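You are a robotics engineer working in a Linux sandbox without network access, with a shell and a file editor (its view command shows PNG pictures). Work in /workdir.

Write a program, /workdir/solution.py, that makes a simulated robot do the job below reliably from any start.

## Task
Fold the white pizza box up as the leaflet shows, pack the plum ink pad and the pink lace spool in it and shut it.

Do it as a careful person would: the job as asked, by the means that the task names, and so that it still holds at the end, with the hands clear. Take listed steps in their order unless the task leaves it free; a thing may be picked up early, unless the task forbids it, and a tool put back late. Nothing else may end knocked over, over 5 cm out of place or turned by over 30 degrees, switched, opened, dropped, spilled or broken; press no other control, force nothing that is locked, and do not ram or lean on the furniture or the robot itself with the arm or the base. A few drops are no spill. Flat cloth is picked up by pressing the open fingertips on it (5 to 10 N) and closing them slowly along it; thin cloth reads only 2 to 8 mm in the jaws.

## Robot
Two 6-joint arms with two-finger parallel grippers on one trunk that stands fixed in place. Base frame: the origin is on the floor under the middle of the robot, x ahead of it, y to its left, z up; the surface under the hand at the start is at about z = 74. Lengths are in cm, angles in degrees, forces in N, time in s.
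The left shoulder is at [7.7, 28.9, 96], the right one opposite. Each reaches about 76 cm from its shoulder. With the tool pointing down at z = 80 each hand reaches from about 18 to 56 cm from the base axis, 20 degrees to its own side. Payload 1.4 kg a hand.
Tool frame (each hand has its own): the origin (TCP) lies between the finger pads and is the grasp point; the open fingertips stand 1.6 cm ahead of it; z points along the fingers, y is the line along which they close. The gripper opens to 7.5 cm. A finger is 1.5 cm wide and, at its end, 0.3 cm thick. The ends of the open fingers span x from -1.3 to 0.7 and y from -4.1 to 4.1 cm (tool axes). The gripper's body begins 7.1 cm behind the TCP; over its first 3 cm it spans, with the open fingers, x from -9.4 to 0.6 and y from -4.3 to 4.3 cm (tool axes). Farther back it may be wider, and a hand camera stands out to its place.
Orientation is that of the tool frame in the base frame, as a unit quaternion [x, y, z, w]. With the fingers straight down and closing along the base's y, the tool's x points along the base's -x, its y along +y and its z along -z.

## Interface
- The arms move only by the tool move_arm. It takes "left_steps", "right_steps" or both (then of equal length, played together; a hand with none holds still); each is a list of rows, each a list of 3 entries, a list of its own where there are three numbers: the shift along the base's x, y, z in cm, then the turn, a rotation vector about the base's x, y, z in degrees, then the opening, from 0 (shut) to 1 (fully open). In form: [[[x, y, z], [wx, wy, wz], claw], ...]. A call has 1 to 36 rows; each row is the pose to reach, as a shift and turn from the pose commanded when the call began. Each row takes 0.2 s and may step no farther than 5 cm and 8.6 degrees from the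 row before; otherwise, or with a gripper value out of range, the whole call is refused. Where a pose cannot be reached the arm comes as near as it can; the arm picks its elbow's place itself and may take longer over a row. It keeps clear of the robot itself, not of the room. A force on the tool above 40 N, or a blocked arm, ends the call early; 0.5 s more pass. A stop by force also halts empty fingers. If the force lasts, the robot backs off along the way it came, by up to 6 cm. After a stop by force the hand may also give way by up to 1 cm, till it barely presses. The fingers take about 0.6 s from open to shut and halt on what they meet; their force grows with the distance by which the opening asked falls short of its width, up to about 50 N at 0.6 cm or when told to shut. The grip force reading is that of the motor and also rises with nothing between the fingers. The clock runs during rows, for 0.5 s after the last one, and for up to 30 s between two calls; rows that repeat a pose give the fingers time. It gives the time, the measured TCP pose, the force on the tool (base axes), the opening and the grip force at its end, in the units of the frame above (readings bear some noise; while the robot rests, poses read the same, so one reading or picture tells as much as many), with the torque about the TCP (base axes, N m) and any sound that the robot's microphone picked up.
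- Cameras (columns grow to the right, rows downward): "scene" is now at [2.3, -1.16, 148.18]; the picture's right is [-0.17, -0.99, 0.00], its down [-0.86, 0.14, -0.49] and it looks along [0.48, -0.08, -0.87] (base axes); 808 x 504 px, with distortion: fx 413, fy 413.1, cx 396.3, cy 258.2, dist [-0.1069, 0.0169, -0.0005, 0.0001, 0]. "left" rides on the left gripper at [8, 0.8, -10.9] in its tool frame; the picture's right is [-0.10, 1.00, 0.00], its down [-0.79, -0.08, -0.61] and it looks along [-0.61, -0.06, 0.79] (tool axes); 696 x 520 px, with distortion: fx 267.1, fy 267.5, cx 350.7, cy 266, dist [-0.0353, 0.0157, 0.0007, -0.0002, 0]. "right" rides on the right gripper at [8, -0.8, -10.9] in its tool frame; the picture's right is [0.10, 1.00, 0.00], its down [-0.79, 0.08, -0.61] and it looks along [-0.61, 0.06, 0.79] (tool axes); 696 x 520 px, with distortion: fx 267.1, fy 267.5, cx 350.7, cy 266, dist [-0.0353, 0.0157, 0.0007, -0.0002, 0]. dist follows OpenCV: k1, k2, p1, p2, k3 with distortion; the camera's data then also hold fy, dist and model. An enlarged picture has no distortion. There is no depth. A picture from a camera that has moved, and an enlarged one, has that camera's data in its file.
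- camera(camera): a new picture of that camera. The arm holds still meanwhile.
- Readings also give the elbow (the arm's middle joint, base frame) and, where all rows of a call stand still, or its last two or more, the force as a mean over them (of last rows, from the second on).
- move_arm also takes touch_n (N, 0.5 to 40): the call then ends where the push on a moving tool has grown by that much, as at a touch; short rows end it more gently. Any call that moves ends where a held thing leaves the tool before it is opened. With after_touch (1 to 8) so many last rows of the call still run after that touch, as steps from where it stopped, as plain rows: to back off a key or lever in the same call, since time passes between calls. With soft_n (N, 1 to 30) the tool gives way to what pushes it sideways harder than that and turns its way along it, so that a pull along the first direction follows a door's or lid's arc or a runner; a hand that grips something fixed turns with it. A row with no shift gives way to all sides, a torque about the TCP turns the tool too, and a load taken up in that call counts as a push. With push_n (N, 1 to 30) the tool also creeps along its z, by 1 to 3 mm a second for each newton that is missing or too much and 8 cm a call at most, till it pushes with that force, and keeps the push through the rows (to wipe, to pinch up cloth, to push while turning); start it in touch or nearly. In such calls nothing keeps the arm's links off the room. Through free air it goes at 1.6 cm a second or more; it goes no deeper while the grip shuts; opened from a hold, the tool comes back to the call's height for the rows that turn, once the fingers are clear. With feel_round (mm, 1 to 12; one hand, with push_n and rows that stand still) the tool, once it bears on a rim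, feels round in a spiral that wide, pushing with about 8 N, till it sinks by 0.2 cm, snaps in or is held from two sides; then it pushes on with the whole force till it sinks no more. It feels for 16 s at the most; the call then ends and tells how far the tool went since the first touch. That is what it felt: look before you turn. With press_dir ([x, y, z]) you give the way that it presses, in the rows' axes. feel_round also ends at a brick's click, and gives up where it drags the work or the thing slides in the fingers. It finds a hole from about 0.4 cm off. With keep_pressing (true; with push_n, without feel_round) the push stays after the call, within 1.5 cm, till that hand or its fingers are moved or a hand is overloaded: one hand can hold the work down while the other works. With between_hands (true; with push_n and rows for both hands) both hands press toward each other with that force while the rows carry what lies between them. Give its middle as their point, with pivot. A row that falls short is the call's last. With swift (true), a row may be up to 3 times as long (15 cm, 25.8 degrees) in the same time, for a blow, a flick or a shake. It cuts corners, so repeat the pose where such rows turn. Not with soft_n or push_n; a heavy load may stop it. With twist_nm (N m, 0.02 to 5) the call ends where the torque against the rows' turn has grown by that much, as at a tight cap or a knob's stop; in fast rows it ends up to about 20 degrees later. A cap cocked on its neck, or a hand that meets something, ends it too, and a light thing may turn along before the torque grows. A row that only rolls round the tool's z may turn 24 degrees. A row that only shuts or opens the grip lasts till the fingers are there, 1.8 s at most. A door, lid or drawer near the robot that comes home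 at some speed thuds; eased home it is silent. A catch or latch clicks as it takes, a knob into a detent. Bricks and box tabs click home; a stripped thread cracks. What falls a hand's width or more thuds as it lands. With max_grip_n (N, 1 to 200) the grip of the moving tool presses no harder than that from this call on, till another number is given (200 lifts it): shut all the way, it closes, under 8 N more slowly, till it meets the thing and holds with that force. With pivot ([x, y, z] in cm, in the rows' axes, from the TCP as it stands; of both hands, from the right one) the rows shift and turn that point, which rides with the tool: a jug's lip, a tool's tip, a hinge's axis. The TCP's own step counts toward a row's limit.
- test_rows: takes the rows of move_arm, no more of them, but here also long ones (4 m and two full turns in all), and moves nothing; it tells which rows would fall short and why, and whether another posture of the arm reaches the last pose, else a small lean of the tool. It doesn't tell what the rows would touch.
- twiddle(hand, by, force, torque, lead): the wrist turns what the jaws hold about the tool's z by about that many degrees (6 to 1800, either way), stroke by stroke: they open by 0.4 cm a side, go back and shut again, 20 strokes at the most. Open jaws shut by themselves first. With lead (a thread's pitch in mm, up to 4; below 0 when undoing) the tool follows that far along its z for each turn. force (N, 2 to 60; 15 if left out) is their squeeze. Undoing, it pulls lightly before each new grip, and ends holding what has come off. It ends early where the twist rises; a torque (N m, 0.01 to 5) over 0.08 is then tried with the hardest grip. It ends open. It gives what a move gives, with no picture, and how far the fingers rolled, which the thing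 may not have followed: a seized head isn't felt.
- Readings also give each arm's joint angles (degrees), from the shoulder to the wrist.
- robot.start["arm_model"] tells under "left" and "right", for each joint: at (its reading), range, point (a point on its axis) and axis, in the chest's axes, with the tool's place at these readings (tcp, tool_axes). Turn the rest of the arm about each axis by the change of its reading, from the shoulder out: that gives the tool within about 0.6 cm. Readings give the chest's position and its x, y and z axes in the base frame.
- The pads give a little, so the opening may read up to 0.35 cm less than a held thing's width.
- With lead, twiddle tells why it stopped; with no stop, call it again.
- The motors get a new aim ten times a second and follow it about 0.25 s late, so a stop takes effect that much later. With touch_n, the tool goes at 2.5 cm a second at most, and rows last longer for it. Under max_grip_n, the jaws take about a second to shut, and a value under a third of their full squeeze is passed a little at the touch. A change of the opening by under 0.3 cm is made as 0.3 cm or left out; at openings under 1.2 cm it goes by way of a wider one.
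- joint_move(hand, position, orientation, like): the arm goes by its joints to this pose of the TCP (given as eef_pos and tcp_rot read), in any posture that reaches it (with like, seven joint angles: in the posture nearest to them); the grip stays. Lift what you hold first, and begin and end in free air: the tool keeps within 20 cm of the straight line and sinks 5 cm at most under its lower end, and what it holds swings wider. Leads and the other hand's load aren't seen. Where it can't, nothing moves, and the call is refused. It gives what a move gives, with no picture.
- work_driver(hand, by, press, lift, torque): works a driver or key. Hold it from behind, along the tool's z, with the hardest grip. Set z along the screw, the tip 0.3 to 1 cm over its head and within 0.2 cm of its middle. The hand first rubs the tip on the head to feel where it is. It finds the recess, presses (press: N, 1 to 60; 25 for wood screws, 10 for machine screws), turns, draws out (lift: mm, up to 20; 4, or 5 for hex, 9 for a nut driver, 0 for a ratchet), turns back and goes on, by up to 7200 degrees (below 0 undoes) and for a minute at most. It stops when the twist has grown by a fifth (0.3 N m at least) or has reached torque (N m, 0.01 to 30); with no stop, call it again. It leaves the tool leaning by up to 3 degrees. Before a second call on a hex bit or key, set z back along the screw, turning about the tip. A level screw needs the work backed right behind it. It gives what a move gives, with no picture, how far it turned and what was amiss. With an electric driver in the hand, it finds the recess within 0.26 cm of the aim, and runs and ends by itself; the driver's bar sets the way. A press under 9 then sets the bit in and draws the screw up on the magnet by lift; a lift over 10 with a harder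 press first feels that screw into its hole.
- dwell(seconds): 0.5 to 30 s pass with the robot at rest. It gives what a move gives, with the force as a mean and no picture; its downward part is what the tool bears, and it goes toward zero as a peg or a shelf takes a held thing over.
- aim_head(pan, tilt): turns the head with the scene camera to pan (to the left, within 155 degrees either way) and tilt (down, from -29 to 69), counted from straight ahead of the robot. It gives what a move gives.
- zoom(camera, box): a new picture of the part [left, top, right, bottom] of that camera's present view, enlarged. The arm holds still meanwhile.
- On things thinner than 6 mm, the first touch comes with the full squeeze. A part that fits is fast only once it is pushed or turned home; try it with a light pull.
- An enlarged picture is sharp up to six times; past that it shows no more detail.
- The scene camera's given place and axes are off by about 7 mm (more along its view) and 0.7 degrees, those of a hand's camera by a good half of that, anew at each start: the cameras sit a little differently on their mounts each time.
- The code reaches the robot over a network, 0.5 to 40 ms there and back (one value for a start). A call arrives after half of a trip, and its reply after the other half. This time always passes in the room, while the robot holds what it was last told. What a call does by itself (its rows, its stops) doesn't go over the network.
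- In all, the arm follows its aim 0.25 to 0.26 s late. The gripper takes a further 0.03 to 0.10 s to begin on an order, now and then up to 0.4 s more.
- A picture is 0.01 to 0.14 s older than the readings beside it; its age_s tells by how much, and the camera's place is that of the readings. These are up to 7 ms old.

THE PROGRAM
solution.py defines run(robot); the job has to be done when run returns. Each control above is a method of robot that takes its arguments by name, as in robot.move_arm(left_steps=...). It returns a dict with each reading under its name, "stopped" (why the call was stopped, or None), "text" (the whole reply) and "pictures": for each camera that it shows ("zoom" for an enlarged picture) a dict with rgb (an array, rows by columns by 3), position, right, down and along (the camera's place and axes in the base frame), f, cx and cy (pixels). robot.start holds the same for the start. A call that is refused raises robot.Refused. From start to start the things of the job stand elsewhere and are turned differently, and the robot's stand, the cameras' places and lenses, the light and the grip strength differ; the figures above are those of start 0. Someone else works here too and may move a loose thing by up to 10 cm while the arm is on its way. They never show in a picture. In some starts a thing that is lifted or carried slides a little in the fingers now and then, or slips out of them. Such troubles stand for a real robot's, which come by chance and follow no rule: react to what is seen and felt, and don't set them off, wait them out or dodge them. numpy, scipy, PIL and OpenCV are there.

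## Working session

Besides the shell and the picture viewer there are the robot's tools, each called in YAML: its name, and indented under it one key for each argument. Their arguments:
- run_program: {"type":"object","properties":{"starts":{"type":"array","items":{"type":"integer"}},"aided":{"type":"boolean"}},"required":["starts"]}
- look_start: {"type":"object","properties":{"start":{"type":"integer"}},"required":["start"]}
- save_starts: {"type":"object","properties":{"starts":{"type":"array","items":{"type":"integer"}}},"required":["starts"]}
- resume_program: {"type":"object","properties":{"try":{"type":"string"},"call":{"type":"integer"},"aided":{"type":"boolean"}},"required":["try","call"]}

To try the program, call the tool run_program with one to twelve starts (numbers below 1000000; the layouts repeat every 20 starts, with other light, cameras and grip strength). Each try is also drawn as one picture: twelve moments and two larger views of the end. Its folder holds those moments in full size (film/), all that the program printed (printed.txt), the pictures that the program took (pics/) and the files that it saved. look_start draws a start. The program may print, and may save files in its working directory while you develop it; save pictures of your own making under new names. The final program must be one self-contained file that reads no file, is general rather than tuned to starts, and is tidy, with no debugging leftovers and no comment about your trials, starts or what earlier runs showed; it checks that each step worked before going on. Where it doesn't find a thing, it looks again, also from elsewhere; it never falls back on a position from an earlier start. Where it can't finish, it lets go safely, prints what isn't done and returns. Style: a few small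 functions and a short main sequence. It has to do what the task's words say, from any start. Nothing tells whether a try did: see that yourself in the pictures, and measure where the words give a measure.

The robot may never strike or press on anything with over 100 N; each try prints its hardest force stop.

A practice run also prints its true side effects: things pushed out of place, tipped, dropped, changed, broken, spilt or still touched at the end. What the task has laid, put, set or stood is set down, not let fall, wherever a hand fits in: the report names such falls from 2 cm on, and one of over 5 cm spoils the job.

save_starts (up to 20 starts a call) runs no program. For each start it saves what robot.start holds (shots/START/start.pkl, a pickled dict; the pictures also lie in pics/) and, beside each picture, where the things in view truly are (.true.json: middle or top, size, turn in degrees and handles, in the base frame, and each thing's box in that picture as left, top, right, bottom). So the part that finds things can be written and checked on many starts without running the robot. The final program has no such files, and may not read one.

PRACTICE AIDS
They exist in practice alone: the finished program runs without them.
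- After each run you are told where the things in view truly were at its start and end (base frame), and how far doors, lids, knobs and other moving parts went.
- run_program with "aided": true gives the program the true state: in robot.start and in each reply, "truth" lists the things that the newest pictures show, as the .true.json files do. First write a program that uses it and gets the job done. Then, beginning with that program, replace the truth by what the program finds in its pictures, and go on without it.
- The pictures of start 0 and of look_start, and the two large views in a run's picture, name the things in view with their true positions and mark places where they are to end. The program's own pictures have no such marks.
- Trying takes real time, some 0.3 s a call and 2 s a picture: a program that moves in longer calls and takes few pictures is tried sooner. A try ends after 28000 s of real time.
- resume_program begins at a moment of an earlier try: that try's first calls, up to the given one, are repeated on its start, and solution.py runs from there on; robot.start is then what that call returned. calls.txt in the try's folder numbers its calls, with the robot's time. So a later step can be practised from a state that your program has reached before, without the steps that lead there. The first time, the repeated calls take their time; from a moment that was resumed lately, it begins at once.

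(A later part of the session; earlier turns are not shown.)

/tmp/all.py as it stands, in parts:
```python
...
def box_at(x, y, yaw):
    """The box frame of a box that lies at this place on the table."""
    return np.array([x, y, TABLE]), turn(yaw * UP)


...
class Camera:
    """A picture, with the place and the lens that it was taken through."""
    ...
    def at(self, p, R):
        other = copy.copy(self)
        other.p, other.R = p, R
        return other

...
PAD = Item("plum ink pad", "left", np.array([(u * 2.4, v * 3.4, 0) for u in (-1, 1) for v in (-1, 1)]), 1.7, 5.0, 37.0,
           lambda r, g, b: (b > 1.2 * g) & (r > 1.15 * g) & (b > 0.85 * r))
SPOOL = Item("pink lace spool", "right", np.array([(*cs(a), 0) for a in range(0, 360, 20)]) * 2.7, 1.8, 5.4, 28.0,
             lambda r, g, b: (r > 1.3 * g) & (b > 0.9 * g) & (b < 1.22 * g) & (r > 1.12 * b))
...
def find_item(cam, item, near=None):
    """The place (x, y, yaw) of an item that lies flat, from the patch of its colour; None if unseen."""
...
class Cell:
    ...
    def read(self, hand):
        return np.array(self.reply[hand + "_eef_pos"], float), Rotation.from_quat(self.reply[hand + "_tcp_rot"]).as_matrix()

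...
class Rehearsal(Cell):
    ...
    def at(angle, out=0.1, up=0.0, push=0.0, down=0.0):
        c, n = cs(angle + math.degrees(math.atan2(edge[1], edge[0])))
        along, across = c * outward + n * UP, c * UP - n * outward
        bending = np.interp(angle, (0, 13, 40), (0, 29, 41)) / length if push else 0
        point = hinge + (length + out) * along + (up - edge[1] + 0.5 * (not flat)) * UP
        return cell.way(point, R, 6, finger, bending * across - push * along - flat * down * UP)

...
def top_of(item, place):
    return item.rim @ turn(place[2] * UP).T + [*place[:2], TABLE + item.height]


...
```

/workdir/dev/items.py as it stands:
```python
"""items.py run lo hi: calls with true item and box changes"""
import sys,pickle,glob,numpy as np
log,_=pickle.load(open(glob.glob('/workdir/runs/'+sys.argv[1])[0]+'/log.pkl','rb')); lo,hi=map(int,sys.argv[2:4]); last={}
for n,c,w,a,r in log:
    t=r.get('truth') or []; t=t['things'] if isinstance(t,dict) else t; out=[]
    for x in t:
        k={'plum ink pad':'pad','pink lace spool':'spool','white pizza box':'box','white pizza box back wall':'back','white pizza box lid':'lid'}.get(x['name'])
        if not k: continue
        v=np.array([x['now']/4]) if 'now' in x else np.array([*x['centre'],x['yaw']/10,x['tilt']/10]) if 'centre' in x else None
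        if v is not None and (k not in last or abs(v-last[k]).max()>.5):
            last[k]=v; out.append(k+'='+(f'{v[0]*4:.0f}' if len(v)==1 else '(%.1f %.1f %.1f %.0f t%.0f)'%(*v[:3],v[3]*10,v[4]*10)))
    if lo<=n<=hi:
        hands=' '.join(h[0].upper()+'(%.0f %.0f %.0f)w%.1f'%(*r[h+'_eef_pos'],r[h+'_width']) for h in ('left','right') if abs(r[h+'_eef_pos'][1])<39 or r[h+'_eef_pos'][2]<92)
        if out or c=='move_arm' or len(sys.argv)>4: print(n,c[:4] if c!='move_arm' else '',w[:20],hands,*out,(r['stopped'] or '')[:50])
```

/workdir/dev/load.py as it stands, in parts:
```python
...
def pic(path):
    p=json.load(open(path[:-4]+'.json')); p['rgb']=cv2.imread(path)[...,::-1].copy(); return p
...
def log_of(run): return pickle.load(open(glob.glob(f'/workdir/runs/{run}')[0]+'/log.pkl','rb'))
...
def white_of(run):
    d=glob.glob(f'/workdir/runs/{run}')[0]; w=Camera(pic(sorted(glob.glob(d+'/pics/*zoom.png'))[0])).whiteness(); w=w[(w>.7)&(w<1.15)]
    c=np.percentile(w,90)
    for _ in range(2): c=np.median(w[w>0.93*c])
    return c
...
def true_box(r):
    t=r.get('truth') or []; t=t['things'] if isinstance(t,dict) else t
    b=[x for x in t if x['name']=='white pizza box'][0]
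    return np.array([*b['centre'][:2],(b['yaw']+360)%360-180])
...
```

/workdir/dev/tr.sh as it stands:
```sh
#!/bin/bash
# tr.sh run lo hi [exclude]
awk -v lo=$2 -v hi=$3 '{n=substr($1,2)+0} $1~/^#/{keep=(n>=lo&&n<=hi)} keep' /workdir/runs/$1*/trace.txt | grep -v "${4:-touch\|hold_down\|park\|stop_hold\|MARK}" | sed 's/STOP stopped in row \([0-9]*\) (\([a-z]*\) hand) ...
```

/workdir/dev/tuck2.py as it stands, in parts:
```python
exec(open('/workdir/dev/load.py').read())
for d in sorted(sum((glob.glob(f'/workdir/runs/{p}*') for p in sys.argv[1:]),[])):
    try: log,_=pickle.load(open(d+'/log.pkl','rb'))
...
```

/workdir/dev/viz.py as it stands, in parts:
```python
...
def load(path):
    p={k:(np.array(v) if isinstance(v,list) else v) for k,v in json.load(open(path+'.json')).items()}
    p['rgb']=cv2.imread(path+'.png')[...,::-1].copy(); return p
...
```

```bash
cd /workdir; dev/tr.sh 097_start35 502 535 | cut -c1-150; echo; dev/tr.sh 097_start45 514 548 | cut -c1-150
```

```text
#503 shut<upset L[0.18 12.71 10.5 ]|6 w0.9 [47.6 4.3 -1 0 ]
#504 look [47.3 4.1 -0.6] [-0.3 -0.2 0.4] fit 0.99
#505 shut<upset R[0.27 -33.57 16.01]|5 w7.5 [47.6 4.3 -1 0 ]
#506 shut<upset L[0.21 9.46 5.37]|4 w0.9 R[0.11 -22.14 6.12]|5 w7.5 [47.6 4.3 -1 0 ]
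#507 shut<upset L[0.17 9.19 5.39]|3 w0.9 R[-0.04 -9.47 7.79]|3 w7.5 [47.6 4.2 -1 0 ] back=90 lid=11
#508 shut<upset R[0.02 -6.21 7.4 ]|5 w7.5 [47.7 4.3 -1 0 ] lid=56
#509 shut<upset R[0.06 -5.64 7.3 ]|4 w7.5 [47.7 4.3 -1 0 ] lid=64
#510 shut<upset L[0.11 10.31 10.6 ]|6 w0.0 R[0.12 -5.91 7.06]|4 w7.5 [47.7 4.2 -1 0 ] lid=65
#511 shut<upset L[0.01 7.36 9.34]|7 w0.0 R[0.13 -5.62 7.23]|5 w7.5 [47.7 4.3 -1 0 ] flap=106
#512 shut<upset L[0.03 7.66 6.4 ]|3 w0.0 R[0.19 -3.87 6.92]|8 w7.5 [47.8 5.4 0 0 ] lid=75 flap=134
== FORCED tuck failure; real miss 0.5
#513 give_up<shut<upset L[-0.72 14.64 13.56]|4 w1.0 R[0.26 -32.31 10.21]|5 w7.5 [47.9 5.7 0 0 ] lid=39 flap=70
Stopped: the flap has caught on the front wall
#514 back_off<withdraw<upset [47.9 5.7 0 0 ]
#516 back_off<withdraw<upset [47.9 5.7 0 0 ]
#518 look [47.5 5.5 -0.6] [-0.4 -0.2 -0.6] fit 0.98 back=53 lid=37/39
== shut the lid #502-518 at [47 5 -1.] back=53 lid=37/39 NOT DONE
#519 shut<upset L[0.36 12.9 10.55]|2 w1.0 [47.9 5.7 0 0 ] back=50
#520 look [47.5 5.5 -0.4] [-0.4 -0.2 -0.4] fit 0.97
#521 shut<upset R[0.18 -33.55 16.1 ]|3 w7.5 [47.9 5.7 0 0 ]
#522 shut<upset L[0.17 9.44 5.34]|4 w1.0 R[0.16 -14.77 7.12]|3 w7.5 [47.9 5.7 0 0 ]
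#523 shut<upset L[0.2 9.21 5.42]|7 w1.0 R[0.06 -7.48 7.41]|3 w7.5 [47.9 5.6 0 0 ] back=88 lid=43
#524 shut<upset R[0.08 -6.22 7.35]|4 w7.5 [47.9 5.6 0 0 ] back=90 lid=57
#525 shut<upset R[0.1 -5.7 7.2]|8 w7.5 [47.9 5.6 0 0 ] lid=64
#526 shut<upset L[0.27 10.36 10.58]|4 w0.0 R[0.14 -5.94 6.96]|4 w7.5 [47.9 5.5 0 0 ] lid=67
#527 shut<upset L[0.04 7.25 9.33]|6 w0.0 R[0.14 -5.28 7.31]|4 w7.5 [47.9 6.1 0 0 ] lid=63 flap=119
#528 shut<upset L[-0.04 7.67 6.43]|3 w0.0 R[0.2 -3.71 7 ]|8 w7.5 [48 7 0 0.] lid=74 flap=135
#529 shut<upset L[-0.89 14.56 13.41]|3 w1.0 R[0.04 -5.02 5.98]|4 w7.5 [47.8 6.1 0 0 ] back=87 lid=88 flap=90
#530 shut<upset R[-0.07 -4.43 5.6 ]|11 w7.5 [47.8 6.1 0 0 ] back=90 lid=92
#532 shut<upset [47.8 6.1 0 0 ] back=88 lid=94 flap=85
#535 look [47.5 6 0.5] [-0.3 -0.1 0.5] fit 0.99 back=88 lid=94/94 flap=83/85
== shut the lid #518-535 at [47 6 0.] back=88 lid=94/94 
calls 535 real 1818s

#515 look [41.7 5 4.5] [-0.5 -0.9 0.5] fit 0.99
#516 shut<upset L[0.29 12.74 10.6 ]|4 w0.9 [42.2 5.9 4 0 ]
#517 look [41.7 5 4.5] [-0.5 -0.9 0.5] fit 0.99
#518 shut<upset R[0.23 -33.61 15.99]|4 w7.5 [42.2 5.9 4 0 ]
#519 shut<upset L[0.13 9.45 5.5 ]|3 w0.9 R[0.03 -21.84 6.4 ]|5 w7.5 [42.2 5.9 4 0 ]
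#520 shut<upset L[0.18 9.21 5.53]|3 w0.9 R[0.15 -9.47 8.01]|2 w7.5 [42.2 5.6 5 0 ] back=90 lid=14
#521 shut<upset R[0.01 -6.32 7.27]|4 w7.5 [42.2 5.8 5 0 ] lid=60
#522 shut<upset R[0.09 -5.74 7.24]|4 w7.5 [42.3 5.8 5 0 ] lid=67
#523 shut<upset L[0.15 10.31 10.44]|1 w0.0 R[0.12 -6.01 7.02]|2 w7.5 [42.3 5.6 5 0 ] lid=69
#524 shut<upset L[0.18 7.55 9.54]|8 w0.0 R[0.06 -5.73 7.19]|7 w7.5 [42.2 6 5 0 ] back=85 lid=74 flap=96
#525 shut<upset L[0.13 8.05 6.19]|6 w0.0 R[0.04 -4.88 6.57]|11 w7.5 [42.3 5.9 5 0 ] back=88 lid=85 flap=105
== FORCED tuck failure; real miss 0.2
#526 give_up<shut<upset L[-0.89 14.55 13.53]|2 w1.0 R[0.41 -32.32 10.07]|5 w7.5 [42.3 6.6 4 0 ] flap=92
Stopped: the flap has caught on the front wall
#527 back_off<withdraw<upset [42.3 6.6 4 0 ]
#529 back_off<withdraw<upset [42.3 6.6 4 0 ]
#531 look [42 6 2.4] [-0.3 -0.6 -1.6] fit 0.94 back=81 lid=94/84
== shut the lid #506-531 at [42 6 2.] back=81 lid=94/84 NOT DONE
#532 shut<upset L[0.41 12.92 10.49]|2 w0.9 [42.3 6.6 4 0 ]
#533 look [42 6 3.1] [-0.3 -0.6 -0.9] fit 0.94
#534 shut<upset R[0.37 -33.59 15.89]|7 w7.5 [42.3 6.6 4 0 ]
#535 shut<upset L[0.16 9.4 5.35]|3 w0.9 R[0.19 -8.59 7.65]|3 w7.5 [42.3 6.6 4 0 ]
#536 shut<upset L[0.27 9.19 5.47]|3 w0.9 R[0.19 -6.38 7.38]|4 w7.5 [42.3 6.7 4 0 ] back=90 lid=80 flap=96
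#537 shut<upset R[0.1 -6.36 7.25]|4 w7.5 [42.3 6.7 4 0 ]
#538 shut<upset R[0.02 -5.86 7.05]|6 w7.5 [42.2 6.6 4 0 ]
#539 shut<upset L[0.03 10.2 10.56]|5 w0.0 R[-0.03 -6.18 6.74]|3 w7.5 [42.2 6.5 4 0 ] back=88 lid=75 flap=62
#540 shut<upset L[0.06 7.52 9.34]|6 w0.0 R[0.16 -5.57 7.26]|9 w7.5 [42.3 7.2 4 0 ] back=85 lid=73 flap=108
#541 shut<upset L[0.04 7.97 6.2 ]|5 w0.0 R[0.1 -4.41 6.74]|10 w7.5 [42.3 7.3 4 0 ] back=90 lid=80 flap=126
#542 shut<upset L[-0.88 14.63 13.47]|3 w1.0 R[0.1 -5.08 5.91]|1 w7.5 [42.3 7.1 4 0 ] back=87 lid=92 flap=87
#543 shut<upset R[-0 -4.09 5.79]|14 w7.5 [42.3 7.6 4 0 ] back=90
#545 shut<upset [42.3 7.6 4 0 ] back=88 lid=95 flap=85
#548 look [41.8 6.8 4.3] [-0.5 -0.8 0.3] fit 1.00 back=88 lid=95/95 flap=85/85
== shut the lid #531-548 at [42 7 4.] back=88 lid=95/95 
calls 548 real 1767s
```

```bash
cd /workdir; python3 dev/items.py 097_start45 410 469 | grep "pad=\|box=" | cut -c1-150; dev/tr.sh 097_start45 410 469 | grep "look\|Stop" ; python3 dev/items.py 097_start35 414 500 | grep "pad=\|box=\|spool=" | cut -c1-150; dev/tr.sh 097_start35 171 183
```

```text
413  bring<pack<stow L(46 17 82)w7.5 pad=(45.9 17.7 74.8 88 t0) 
432  carry<make_room<stow L(40 7 77)w0.9 box=(40.7 -0.7 74.2 179 t0) 
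442  bring<pack<stow L(44 2 82)w5.0 pad=(43.6 1.4 81.3 89 t0) 
443  bring<pack<stow L(44 2 77)w5.0 pad=(43.5 1.5 76.1 89 t0) 
444  bring<pack<stow L(44 2 76)w5.0 pad=(43.5 1.4 75.2 89 t0) 
453  carry<make_room<stow L(43 12 78)w0.9 box=(44.3 4.2 74.2 -176 t0) pad=(46.9 6.5 75.2 94 t0) 
463  bring<pack<stow L(47 7 82)w5.0 pad=(46.8 6.7 81.4 93 t4) 
464  bring<pack<stow L(47 7 77)w5.0 pad=(46.8 6.8 76.3 93 t4) 
465  bring<pack<stow L(47 7 76)w5.0 pad=(46.7 6.6 75.3 94 t4) 
Stopped: the plum ink pad is not in the fingers
#418 look [43.1 5.1 0.5] [-0.5 -0.9 0.5] fit 1.00 back=35/37 lid=12/9
#429 look [43.1 5.1 0.5] [-0.5 -0.9 0.5] fit 0.99
#433 look [40.3 -1.6 -0.4] [-0.4 -0.9 0.6] fit 1.00 back=34/38 lid=12/8
#436 look [40.3 -1.6 -0.4] [-0.4 -0.9 0.6] fit 1.00
#447 look [40.3 -1.5 -0.4] [-0.4 -0.8 0.6] fit 1.00 back=35/38 lid=12/8
#450 look [40.3 -1.5 -0.4] [-0.4 -0.8 0.6] fit 1.00
#454 look [43.8 3.3 4 ] [-0.5 -0.9 0 ] fit 1.00 back=38/38 lid=8/8
#457 look [43.8 3.3 4 ] [-0.5 -0.9 0 ] fit 0.99
#468 look [44 3.4 4 ] [-0.5 -0.8 0 ] fit 1.00 back=37/38 lid=9/8
416  carry<make_room<stow L(42 14 77)w0.8 box=(42.3 6.3 74.2 -180 t0) 
426  bring<pack<stow L(43 14 82)w7.5 pad=(39.0 21.8 74.8 132 t180) 
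437  carry<make_room<stow L(41 8 77)w0.8 box=(41.2 0.4 74.1 178 t0) 
440  carry<make_room<stow L(42 8 77)w0.8 box=(42.4 0.1 74.2 -179 t0) 
450  bring<pack<stow L(45 3 82)w5.0 pad=(45.2 2.3 81.0 91 t179) 
451  bring<pack<stow L(45 3 77)w5.0 pad=(45.1 2.4 75.9 91 t180) 
452  bring<pack<stow L(45 3 76)w5.0 pad=(45.1 2.4 75.1 91 t180) 
463  carry<make_room<stow L(42 12 78)w0.9 box=(42.7 4.6 74.2 -178 t1) pad=(45.3 7.0 75.2 92 t179) 
473  bring<pack<stow R(29 -0 81)w7.5 spool=(28.1 -0.8 74.9 -85 t0) 
484  carry<make_room<stow L(47 12 78)w0.9 box=(47.6 4.3 74.2 179 t0) pad=(50.3 6.6 75.2 90 t180) 
494  bring<pack<stow R(45 1 82)w5.3 spool=(44.7 0.4 80.6 -85 t0) 
495  bring<pack<stow R(45 1 77)w5.3 spool=(44.8 0.5 76.2 -85 t0) 
496  bring<pack<stow R(45 1 76)w5.3 spool=(44.8 0.6 75.2 -85 t0) 
#171 look [35.8 5.3 11.3] [-0.4 -0.3 0.3] fit 1.00 far=94/94 ffe=-38/-38 fbe=-39
== stand the far side up #148-171 at [36 5 11.] far=94/94 
#173 look [35.8 5.3 11.3] [-0.4 -0.3 0.3] fit 1.00
#176 raise_side<upset R[-14.54 -0.86 6.76]|2 w0.0 [36.2 5.6 11 0 ]
#176 raise_side<upset STOP ["right hand out of reach, approached as far as the arm can: row 24 (row 24: the arm would meet the robot's body; short by 
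Stopped: out of reach, approached as far as the arm can: row 24 (row 
#177 back_off<withdraw<upset [36.2 5.6 11 0 ]
#180 back_off<withdraw<upset [36.4 5.5 11 0 ]
#183 look [36 5.3 11.1] [-0.4 -0.2 0.1] fit 1.00 near=31
== stand the near side up #171-183 at [36 5 11.] near=31 NOT DONE
```

```bash
cd /workdir; cat > dev/packedcheck.py <<'EOF'
exec(open('/workdir/dev/load.py').read())
for d in sorted(sum((glob.glob(f'/workdir/runs/{p}*') for p in sys.argv[1:]),[])):
    run=d.split('/')[-1]; log,looks=log_of(run)
    zs=sorted(glob.glob(d+'/pics/*zoom.png'),key=lambda s:int(s.split('/')[-1].split('_')[0])); allz=[x[0] for x in log if x[1]=='zoom']
    out=[]
    for n,c,w,a,r in log:
        if c=='zoom' and 'locate<stow' in w or c=='zoom' and w.startswith('picture<views<locate<st'):
            l=[l for l in looks if l[0]<=n][-1]; cam=Camera(pic(zs[len(zs)-len(allz)+allz.index(n)])).at(l[1],l[2]); box=box_at(*l[4][0])
            t=r.get('truth') or []; t=t['things'] if isinstance(t,dict) else t; T={x['name']:x for x in t}
            for item in (PAD,SPOOL):
                p=find_item(cam,item)
                if item.name in T and 'white pizza box' in T:
                    tb=box_at(*true_box(r)); tp=(np.array(T[item.name]['centre'])-tb[0])@tb[1]
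                    if abs(tp[:2]).max()<8:
                        if p is None: out.append(f'{n}{item.name[:4]} none'); continue
                        q=(top_of(item,p)-box[0])@box[1]
                        out.append(f'{n}{item.name[:4]} true {tp[0]:.1f},{tp[1]:.1f} seen {q[:,0].mean():.1f},{q[:,1].mean():.1f} max {abs(q[:,0]).max():.1f},{q[:,1].max():.1f}')
    print(run,' | '.join(out))
EOF
python3 dev/packedcheck.py 095 097 096_start57 096_start48
```

```text
095_start31 429plum true 2.4,1.9 seen 2.6,1.9 max 5.0,5.3 | 431plum none | 449plum none | 449pink none | 450plum true 2.4,1.9 seen 2.6,1.9 max 5.0,5.3 | 450pink true -2.6,-3.7 seen -2.6,-3.8 max 5.3,-1.1 | 452plum true 2.4,1.9 seen 2.6,1.9 max 5.0,5.3 | 452pink true -2.6,-3.7 seen -2.6,-3.8 max 5.3,-1.1
095_start44 425plum true 2.8,2.3 seen 2.8,2.2 max 5.2,5.6 | 427plum none | 445plum none | 445pink none | 446plum true 2.8,2.4 seen 2.9,2.2 max 5.3,5.6 | 446pink true -2.5,-3.8 seen -2.5,-3.9 max 5.2,-1.2 | 448plum true 2.8,2.4 seen 2.9,2.2 max 5.3,5.6 | 448pink true -2.5,-3.8 seen -2.5,-3.9 max 5.2,-1.2
096_start48 496plum true 1.2,-0.1 seen 1.4,-0.2 max 3.9,3.3 | 498plum none | 510plum none | 531plum none | 531pink true -3.0,-3.9 seen -2.4,-4.0 max 5.1,-1.3 | 533plum true 1.5,0.0 seen 1.7,0.0 max 4.2,3.5 | 533pink true -3.0,-3.9 seen -2.4,-4.0 max 5.1,-1.3
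096_start57 443plum true 2.8,3.3 seen 2.9,3.3 max 5.3,6.7 | 445plum none | 458plum none | 459plum true 2.8,3.3 seen 2.8,3.2 max 5.2,6.7 | 481plum none | 481pink true -2.6,-3.9 seen -2.4,-4.0 max 5.1,-1.3 | 483plum true 2.7,3.3 seen 2.9,3.2 max 5.4,6.6 | 483pink none
097_start33 411plum true 2.6,2.2 seen 2.7,2.1 max 5.2,5.5 | 413plum none | 425plum none | 446plum none | 446pink true -2.7,-4.2 seen -2.7,-4.2 max 5.4,-1.5 | 448plum true 2.6,2.2 seen 2.6,2.1 max 5.1,5.5 | 448pink true -2.7,-4.2 seen -2.7,-4.2 max 5.4,-1.5
097_start35 456plum true 2.7,2.3 seen 2.8,2.3 max 5.2,5.7 | 458plum none | 479plum none | 500plum none | 500pink true -2.7,-3.7 seen -2.9,-3.8 max 5.5,-1.1 | 502plum true 2.7,2.3 seen 2.8,2.3 max 5.2,5.7 | 502pink true -2.7,-3.7 seen -2.8,-3.8 max 5.5,-1.1
097_start45 448plum true 2.8,2.1 seen 2.8,2.8 max 5.3,6.3 | 469plum true 2.4,2.2 seen 2.5,2.2 max 4.9,5.6 | 471plum none | 483plum none | 504plum none | 504pink true -2.5,-3.9 seen -2.5,-4.0 max 5.2,-1.3 | 506plum true 2.3,2.3 seen 2.5,2.1 max 4.9,5.5 | 506pink none
097_start46 472plum true 2.4,2.5 seen 2.6,2.4 max 5.0,5.8 | 474plum none | 487plum none | 488plum true 2.4,2.5 seen 2.6,2.4 max 5.0,5.8 | 489plum true 2.4,2.5 seen 2.5,2.3 max 5.0,5.8 | 499plum none | 500plum true 2.4,2.5 seen 2.6,2.4 max 5.0,5.8 | 501plum true 2.4,2.5 seen 2.6,2.4 max 5.0,5.8 | 511plum none | 512plum true 2.4,2.5 seen 2.6,2.4 max 5.0,5.8 | 513plum true 2.4,2.5 seen 2.6,2.4 max 5.0,5.8 | 523plum none | 524plum true 2.4,2.5 seen 2.6,2.4 max 5.0,5.8 | 525plum true 2.4,2.5 seen 2.5,2.4 max 5.0,5.8
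```

```bash
cd /workdir; cat > dev/teleports.py <<'EOF'
import pickle,glob,numpy as np,sys
n_runs=0
for d in sorted(glob.glob('/workdir/runs/0[7-9]*')+glob.glob('/workdir/runs/1*')):
    try: log,_=pickle.load(open(d+'/log.pkl','rb'))
    except Exception: continue
    last={}; n_runs+=1
    for n,c,w,a,r in log:
        t=r.get('truth') or []; t=t['things'] if isinstance(t,dict) else t
        for x in t:
            if x['name'] in ('plum ink pad','pink lace spool','white pizza box','pink t-shirt') and 'centre' in x:
                p=np.array(x['centre']); k=x['name']
                if k in last and np.linalg.norm((p-last[k][0])[:2])>2.2 and not any(s in w for s in ('drag','carry','bring','lift_edge','raise_back')) and n-last[k][1]<=3 and abs(p[2]-last[k][0][2])<0.3 and not any(s in last[k][2] for s in ('drag','carry','bring')):
                    print(d[-11:],n,w[:24],k,last[k][0].round(1),p.round(1),'hands',np.round(r['left_eef_pos']),np.round(r['right_eef_pos']))
                last[k]=(p,n,w)
print(n_runs)
EOF
python3 dev/teleports.py | cut -c1-190; grep -l "moved\|slip" runs/*/printed.txt | head; ls runs/097_start33
```

```text
075_start22 589 pick<pack<stow white pizza box [38.8  8.1 74.1] [40.2 10.9 74.1] hands [31. 41. 98.] [ 22. -18.  84.]
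075_start22 589 pick<pack<stow plum ink pad [41.1 10.  75.1] [42.8 12.1 75.1] hands [31. 41. 98.] [ 22. -18.  84.]
078_start23 206 flick<lift_side white pizza box [39.9  7.1 74.1] [42.2  6.6 74.1] hands [46.  5. 76.] [37.  5. 81.]
080_start23 71 pick<put_aside<clear_awa plum ink pad [32.8 25.6 74.8] [39.8 25.3 74.8] hands [33. 26. 80.] [ 32. -42.  98.]
080_start23 120 flick<lift_side white pizza box [31.9 -2.3 74.1] [28.5 -3.4 74.1] hands [31.  1. 79.] [32. -4. 77.]
080_start23 155 flick<lift_side white pizza box [29.7 -1.  74.1] [25.5 -3.  74.1] hands [27.  3. 79.] [30. -2. 77.]
080_start23 188 flick<lift_side white pizza box [29.8  0.5 74.1] [27.9 -0.7 74.1] hands [36.  4. 76.] [29. -1. 77.]
080_start23 189 flick<lift_side white pizza box [27.9 -0.7 74.1] [25.4 -2.2 74.1] hands [24.  5. 79.] [29. -1. 77.]
080_start24 111 flick<lift_side white pizza box [38.9 -3.7 74.1] [35.  -4.9 74.1] hands [39. -1. 78.] [39. -6. 75.]
080_start24 139 flick<lift_side white pizza box [34.3 -5.2 74.1] [29.8 -7.2 74.1] hands [33. -2. 79.] [35. -8. 76.]
080_start24 178 flick<lift_side white pizza box [33.2 -6.1 74.1] [30.5 -7.7 74.1] hands [31. -2. 78.] [34. -8. 76.]
080_start24 245 flick<lift_side white pizza box [32.3 -1.1 74.1] [28.  -4.4 74.1] hands [29.  4. 79.] [35. -3. 76.]
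081_start24 130 flick<lift_side white pizza box [39.2 -3.9 74.1] [35.5 -8.  74.1] hands [38. -1. 79.] [45. -8. 75.]
081_start24 133 let_go<stop_holding<lift white pizza box [35.5 -8.  74.1] [30.1 -8.3 74.2] hands [31. 42. 98.] [37. -4. 77.]
081_start24 202 flick<lift_side white pizza box [33.9 -1.4 74.1] [32.8 -5.3 74.1] hands [31.  3. 79.] [42. -3. 76.]
081_start24 205 let_go<stop_holding<lift white pizza box [32.8 -5.3 74.1] [27.1 -7.7 74.2] hands [31. 42. 98.] [32. -2. 77.]
083_start24 458 withdraw white pizza box [39.2  2.7 74.1] [41.7 -0.8 74.2] hands [36.  9. 85.] [ 30. -41.  98.]
083_start24 659 shut plum ink pad [48.3  5.7 75.1] [48.   3.5 75.1] hands [46. 12. 79.] [46. -6. 84.]
083_start24 667 shut white pizza box [46.   3.3 74.1] [45.9  1.1 74.1] hands [45. 17. 87.] [ 47. -17.  93.]
083_start24 667 shut pink lace spool [43.3 -1.1 75.2] [43.2 -3.3 75.2] hands [45. 17. 87.] [ 47. -17.  93.]
084_start23 439 roll_front white pizza box [39.   4.3 74.1] [38.6  1.1 74.2] hands [33. 11. 83.] [38.  1. 77.]
084_start23 445 let_go<roll_front white pizza box [38.4  1.3 75.6] [35.8 -1.  75.8] hands [33. 11. 78.] [37.  1. 85.]
084_start23 478 press<roll_front white pizza box [33.1  0.1 74.2] [33.2  3.4 74.1] hands [29.  5. 78.] [ 32. -41.  98.]
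088_start26 245 withdraw white pizza box [39.6  7.3 74.1] [34.2  7.2 74.2] hands [49.  5. 80.] [37.  2. 87.]
090_start27 298 raise_front plum ink pad [40.6 36.3 74.8] [40.6 29.2 75. ] hands [37. 21. 78.] [38.  5. 75.]
092_start36 546 shut pink lace spool [38.6  4.8 75.2] [38.5  7.  75.2] hands [42. 17. 85.] [41.  2. 83.]
092_start36 548 shut white pizza box [41.3 10.3 74.1] [41.8 13.3 74.1] hands [41. 14. 80.] [41.  5. 83.]
092_start36 548 shut plum ink pad [43.9 12.7 75.1] [44.5 15.6 75.1] hands [41. 14. 80.] [41.  5. 83.]
092_start36 548 shut pink lace spool [38.3  7.6 75.2] [38.8 10.7 75.2] hands [41. 14. 80.] [41.  5. 83.]
092_start36 565 shut white pizza box [42.5 20.  74.1] [43.  22.8 74.1] hands [42. 24. 81.] [42. 15. 84.]
092_start36 565 shut plum ink pad [45.3 22.3 75.1] [45.7 25.  75.1] hands [42. 24. 81.] [42. 15. 84.]
092_start36 565 shut pink lace spool [39.2 17.4 75.2] [39.7 20.2 75.2] hands [42. 24. 81.] [42. 15. 84.]
092_start36 591 shut white pizza box [41.4 17.4 74.1] [41.9 20.2 74.1] hands [41. 21. 81.] [41. 13. 84.]
092_start36 591 shut plum ink pad [44.1 19.5 75.1] [44.7 22.2 75.1] hands [41. 21. 81.] [41. 13. 84.]
092_start36 591 shut pink lace spool [37.8 15.  75.2] [38.3 17.8 75.2] hands [41. 21. 81.] [41. 13. 84.]
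092_start36 592 shut white pizza box [41.9 20.2 74.1] [42.  22.4 74.1] hands [41. 29. 87.] [40.  9. 81.]
092_start36 617 shut white pizza box [41.3 18.7 74.1] [41.9 21.4 74.1] hands [41. 22. 81.] [41. 14. 84.]
092_start36 617 shut plum ink pad [44.1 20.5 75.1] [44.7 23.1 75.1] hands [41. 22. 81.] [41. 14. 84.]
092_start36 617 shut pink lace spool [37.3 16.3 75.2] [37.8 19.1 75.2] hands [41. 22. 81.] [41. 14. 84.]
092_start36 618 shut white pizza box [41.9 21.4 74.1] [42.3 24.4 74.1] hands [41. 30. 87.] [40. 10. 81.]
092_start36 618 shut plum ink pad [44.7 23.1 75.1] [45.2 26.1 75.1] hands [41. 30. 87.] [40. 10. 81.]
092_start36 618 shut pink lace spool [37.8 19.1 75.2] [38.1 22.3 75.2] hands [41. 30. 87.] [40. 10. 81.]
092_start39 394 pick<pack<stow plum ink pad [44.5 43.6 74.8] [40.9 49.8 74.8] hands [44. 44. 80.] [ 31. -41.  98.]
094_start29 518 pick<pack<stow white pizza box [34.5  3.2 74.1] [37.1 24.5 74.1] hands [30. 42. 98.] [29. -5. 84.]
094_start29 518 pick<pack<stow plum ink pad [36.6  5.9 75.1] [39.9 25.8 75.1] hands [30. 42. 98.] [29. -5. 84.]
094_start29 518 pick<pack<stow pink lace spool [27.7 -4.  79.8] [28.4 21.5 79.7] hands [30. 42. 98.] [29. -5. 84.]
094_start38 560 pick<pack<stow white pizza box [37.1  8.8 74.1] [39.9 30.6 74.1] hands [31. 42. 98.] [31.  4. 84.]
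094_start38 560 pick<pack<stow plum ink pad [39.4 11.1 75.1] [42.6 31.  75.1] hands [31. 42. 98.] [31.  4. 84.]
094_start38 560 pick<pack<stow pink lace spool [31.8  3.9 75.2] [32.8 28.7 75.2] hands [31. 42. 98.] [31.  4. 84.]
096_start33 468 pick<pack<stow pink lace spool [ 35.7 -34.7  74.9] [ 38.8 -40.9  74.9] hands [31. 42. 98.] [ 35. -35.  81.]
096_start33 470 pick<pack<stow pink lace spool [ 38.9 -41.1  74.9] [ 39.9 -43.1  74.9] hands [31. 42. 98.] [ 38. -40.  81.]
096_start35 375 back_off<withdraw<upset white pizza box [39.9  4.3 74.2] [45.8  1.1 74.2] hands [45. 10. 92.] [ 31. -42.  98.]
097_start33 399 pick<pack<stow plum ink pad [46.4 31.2 74.8] [46.6 26.1 74.8] hands [46. 31. 81.] [ 31. -42.  97.]
097_start46 448 pick<pack<stow plum ink pad [57.1 42.5 74.8] [52.9 39.6 74.8] hands [56. 43. 81.] [ 31. -40.  98.]
49
calls.txt
film
film.png
log.pkl
marks.pkl
pics
printed.txt
solution.py
trace.txt
```

```bash
cd /workdir && wc -l src/*.py && ls bak | tail -5 && ls runs | tail -12
```

```text
  254 src/a_geometry.py
  297 src/b_seeing.py
  293 src/c_cell.py
   78 src/d_survey.py
  444 src/e_folding.py
  164 src/f_packing.py
  144 src/g_main.py
 1674 total
src_092
src_094
src_095
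src_096
src_097
094_start32
094_start38
095_start31
095_start44
096_start33
096_start35
096_start48
096_start57
097_start33
097_start35
097_start45
097_start46
```

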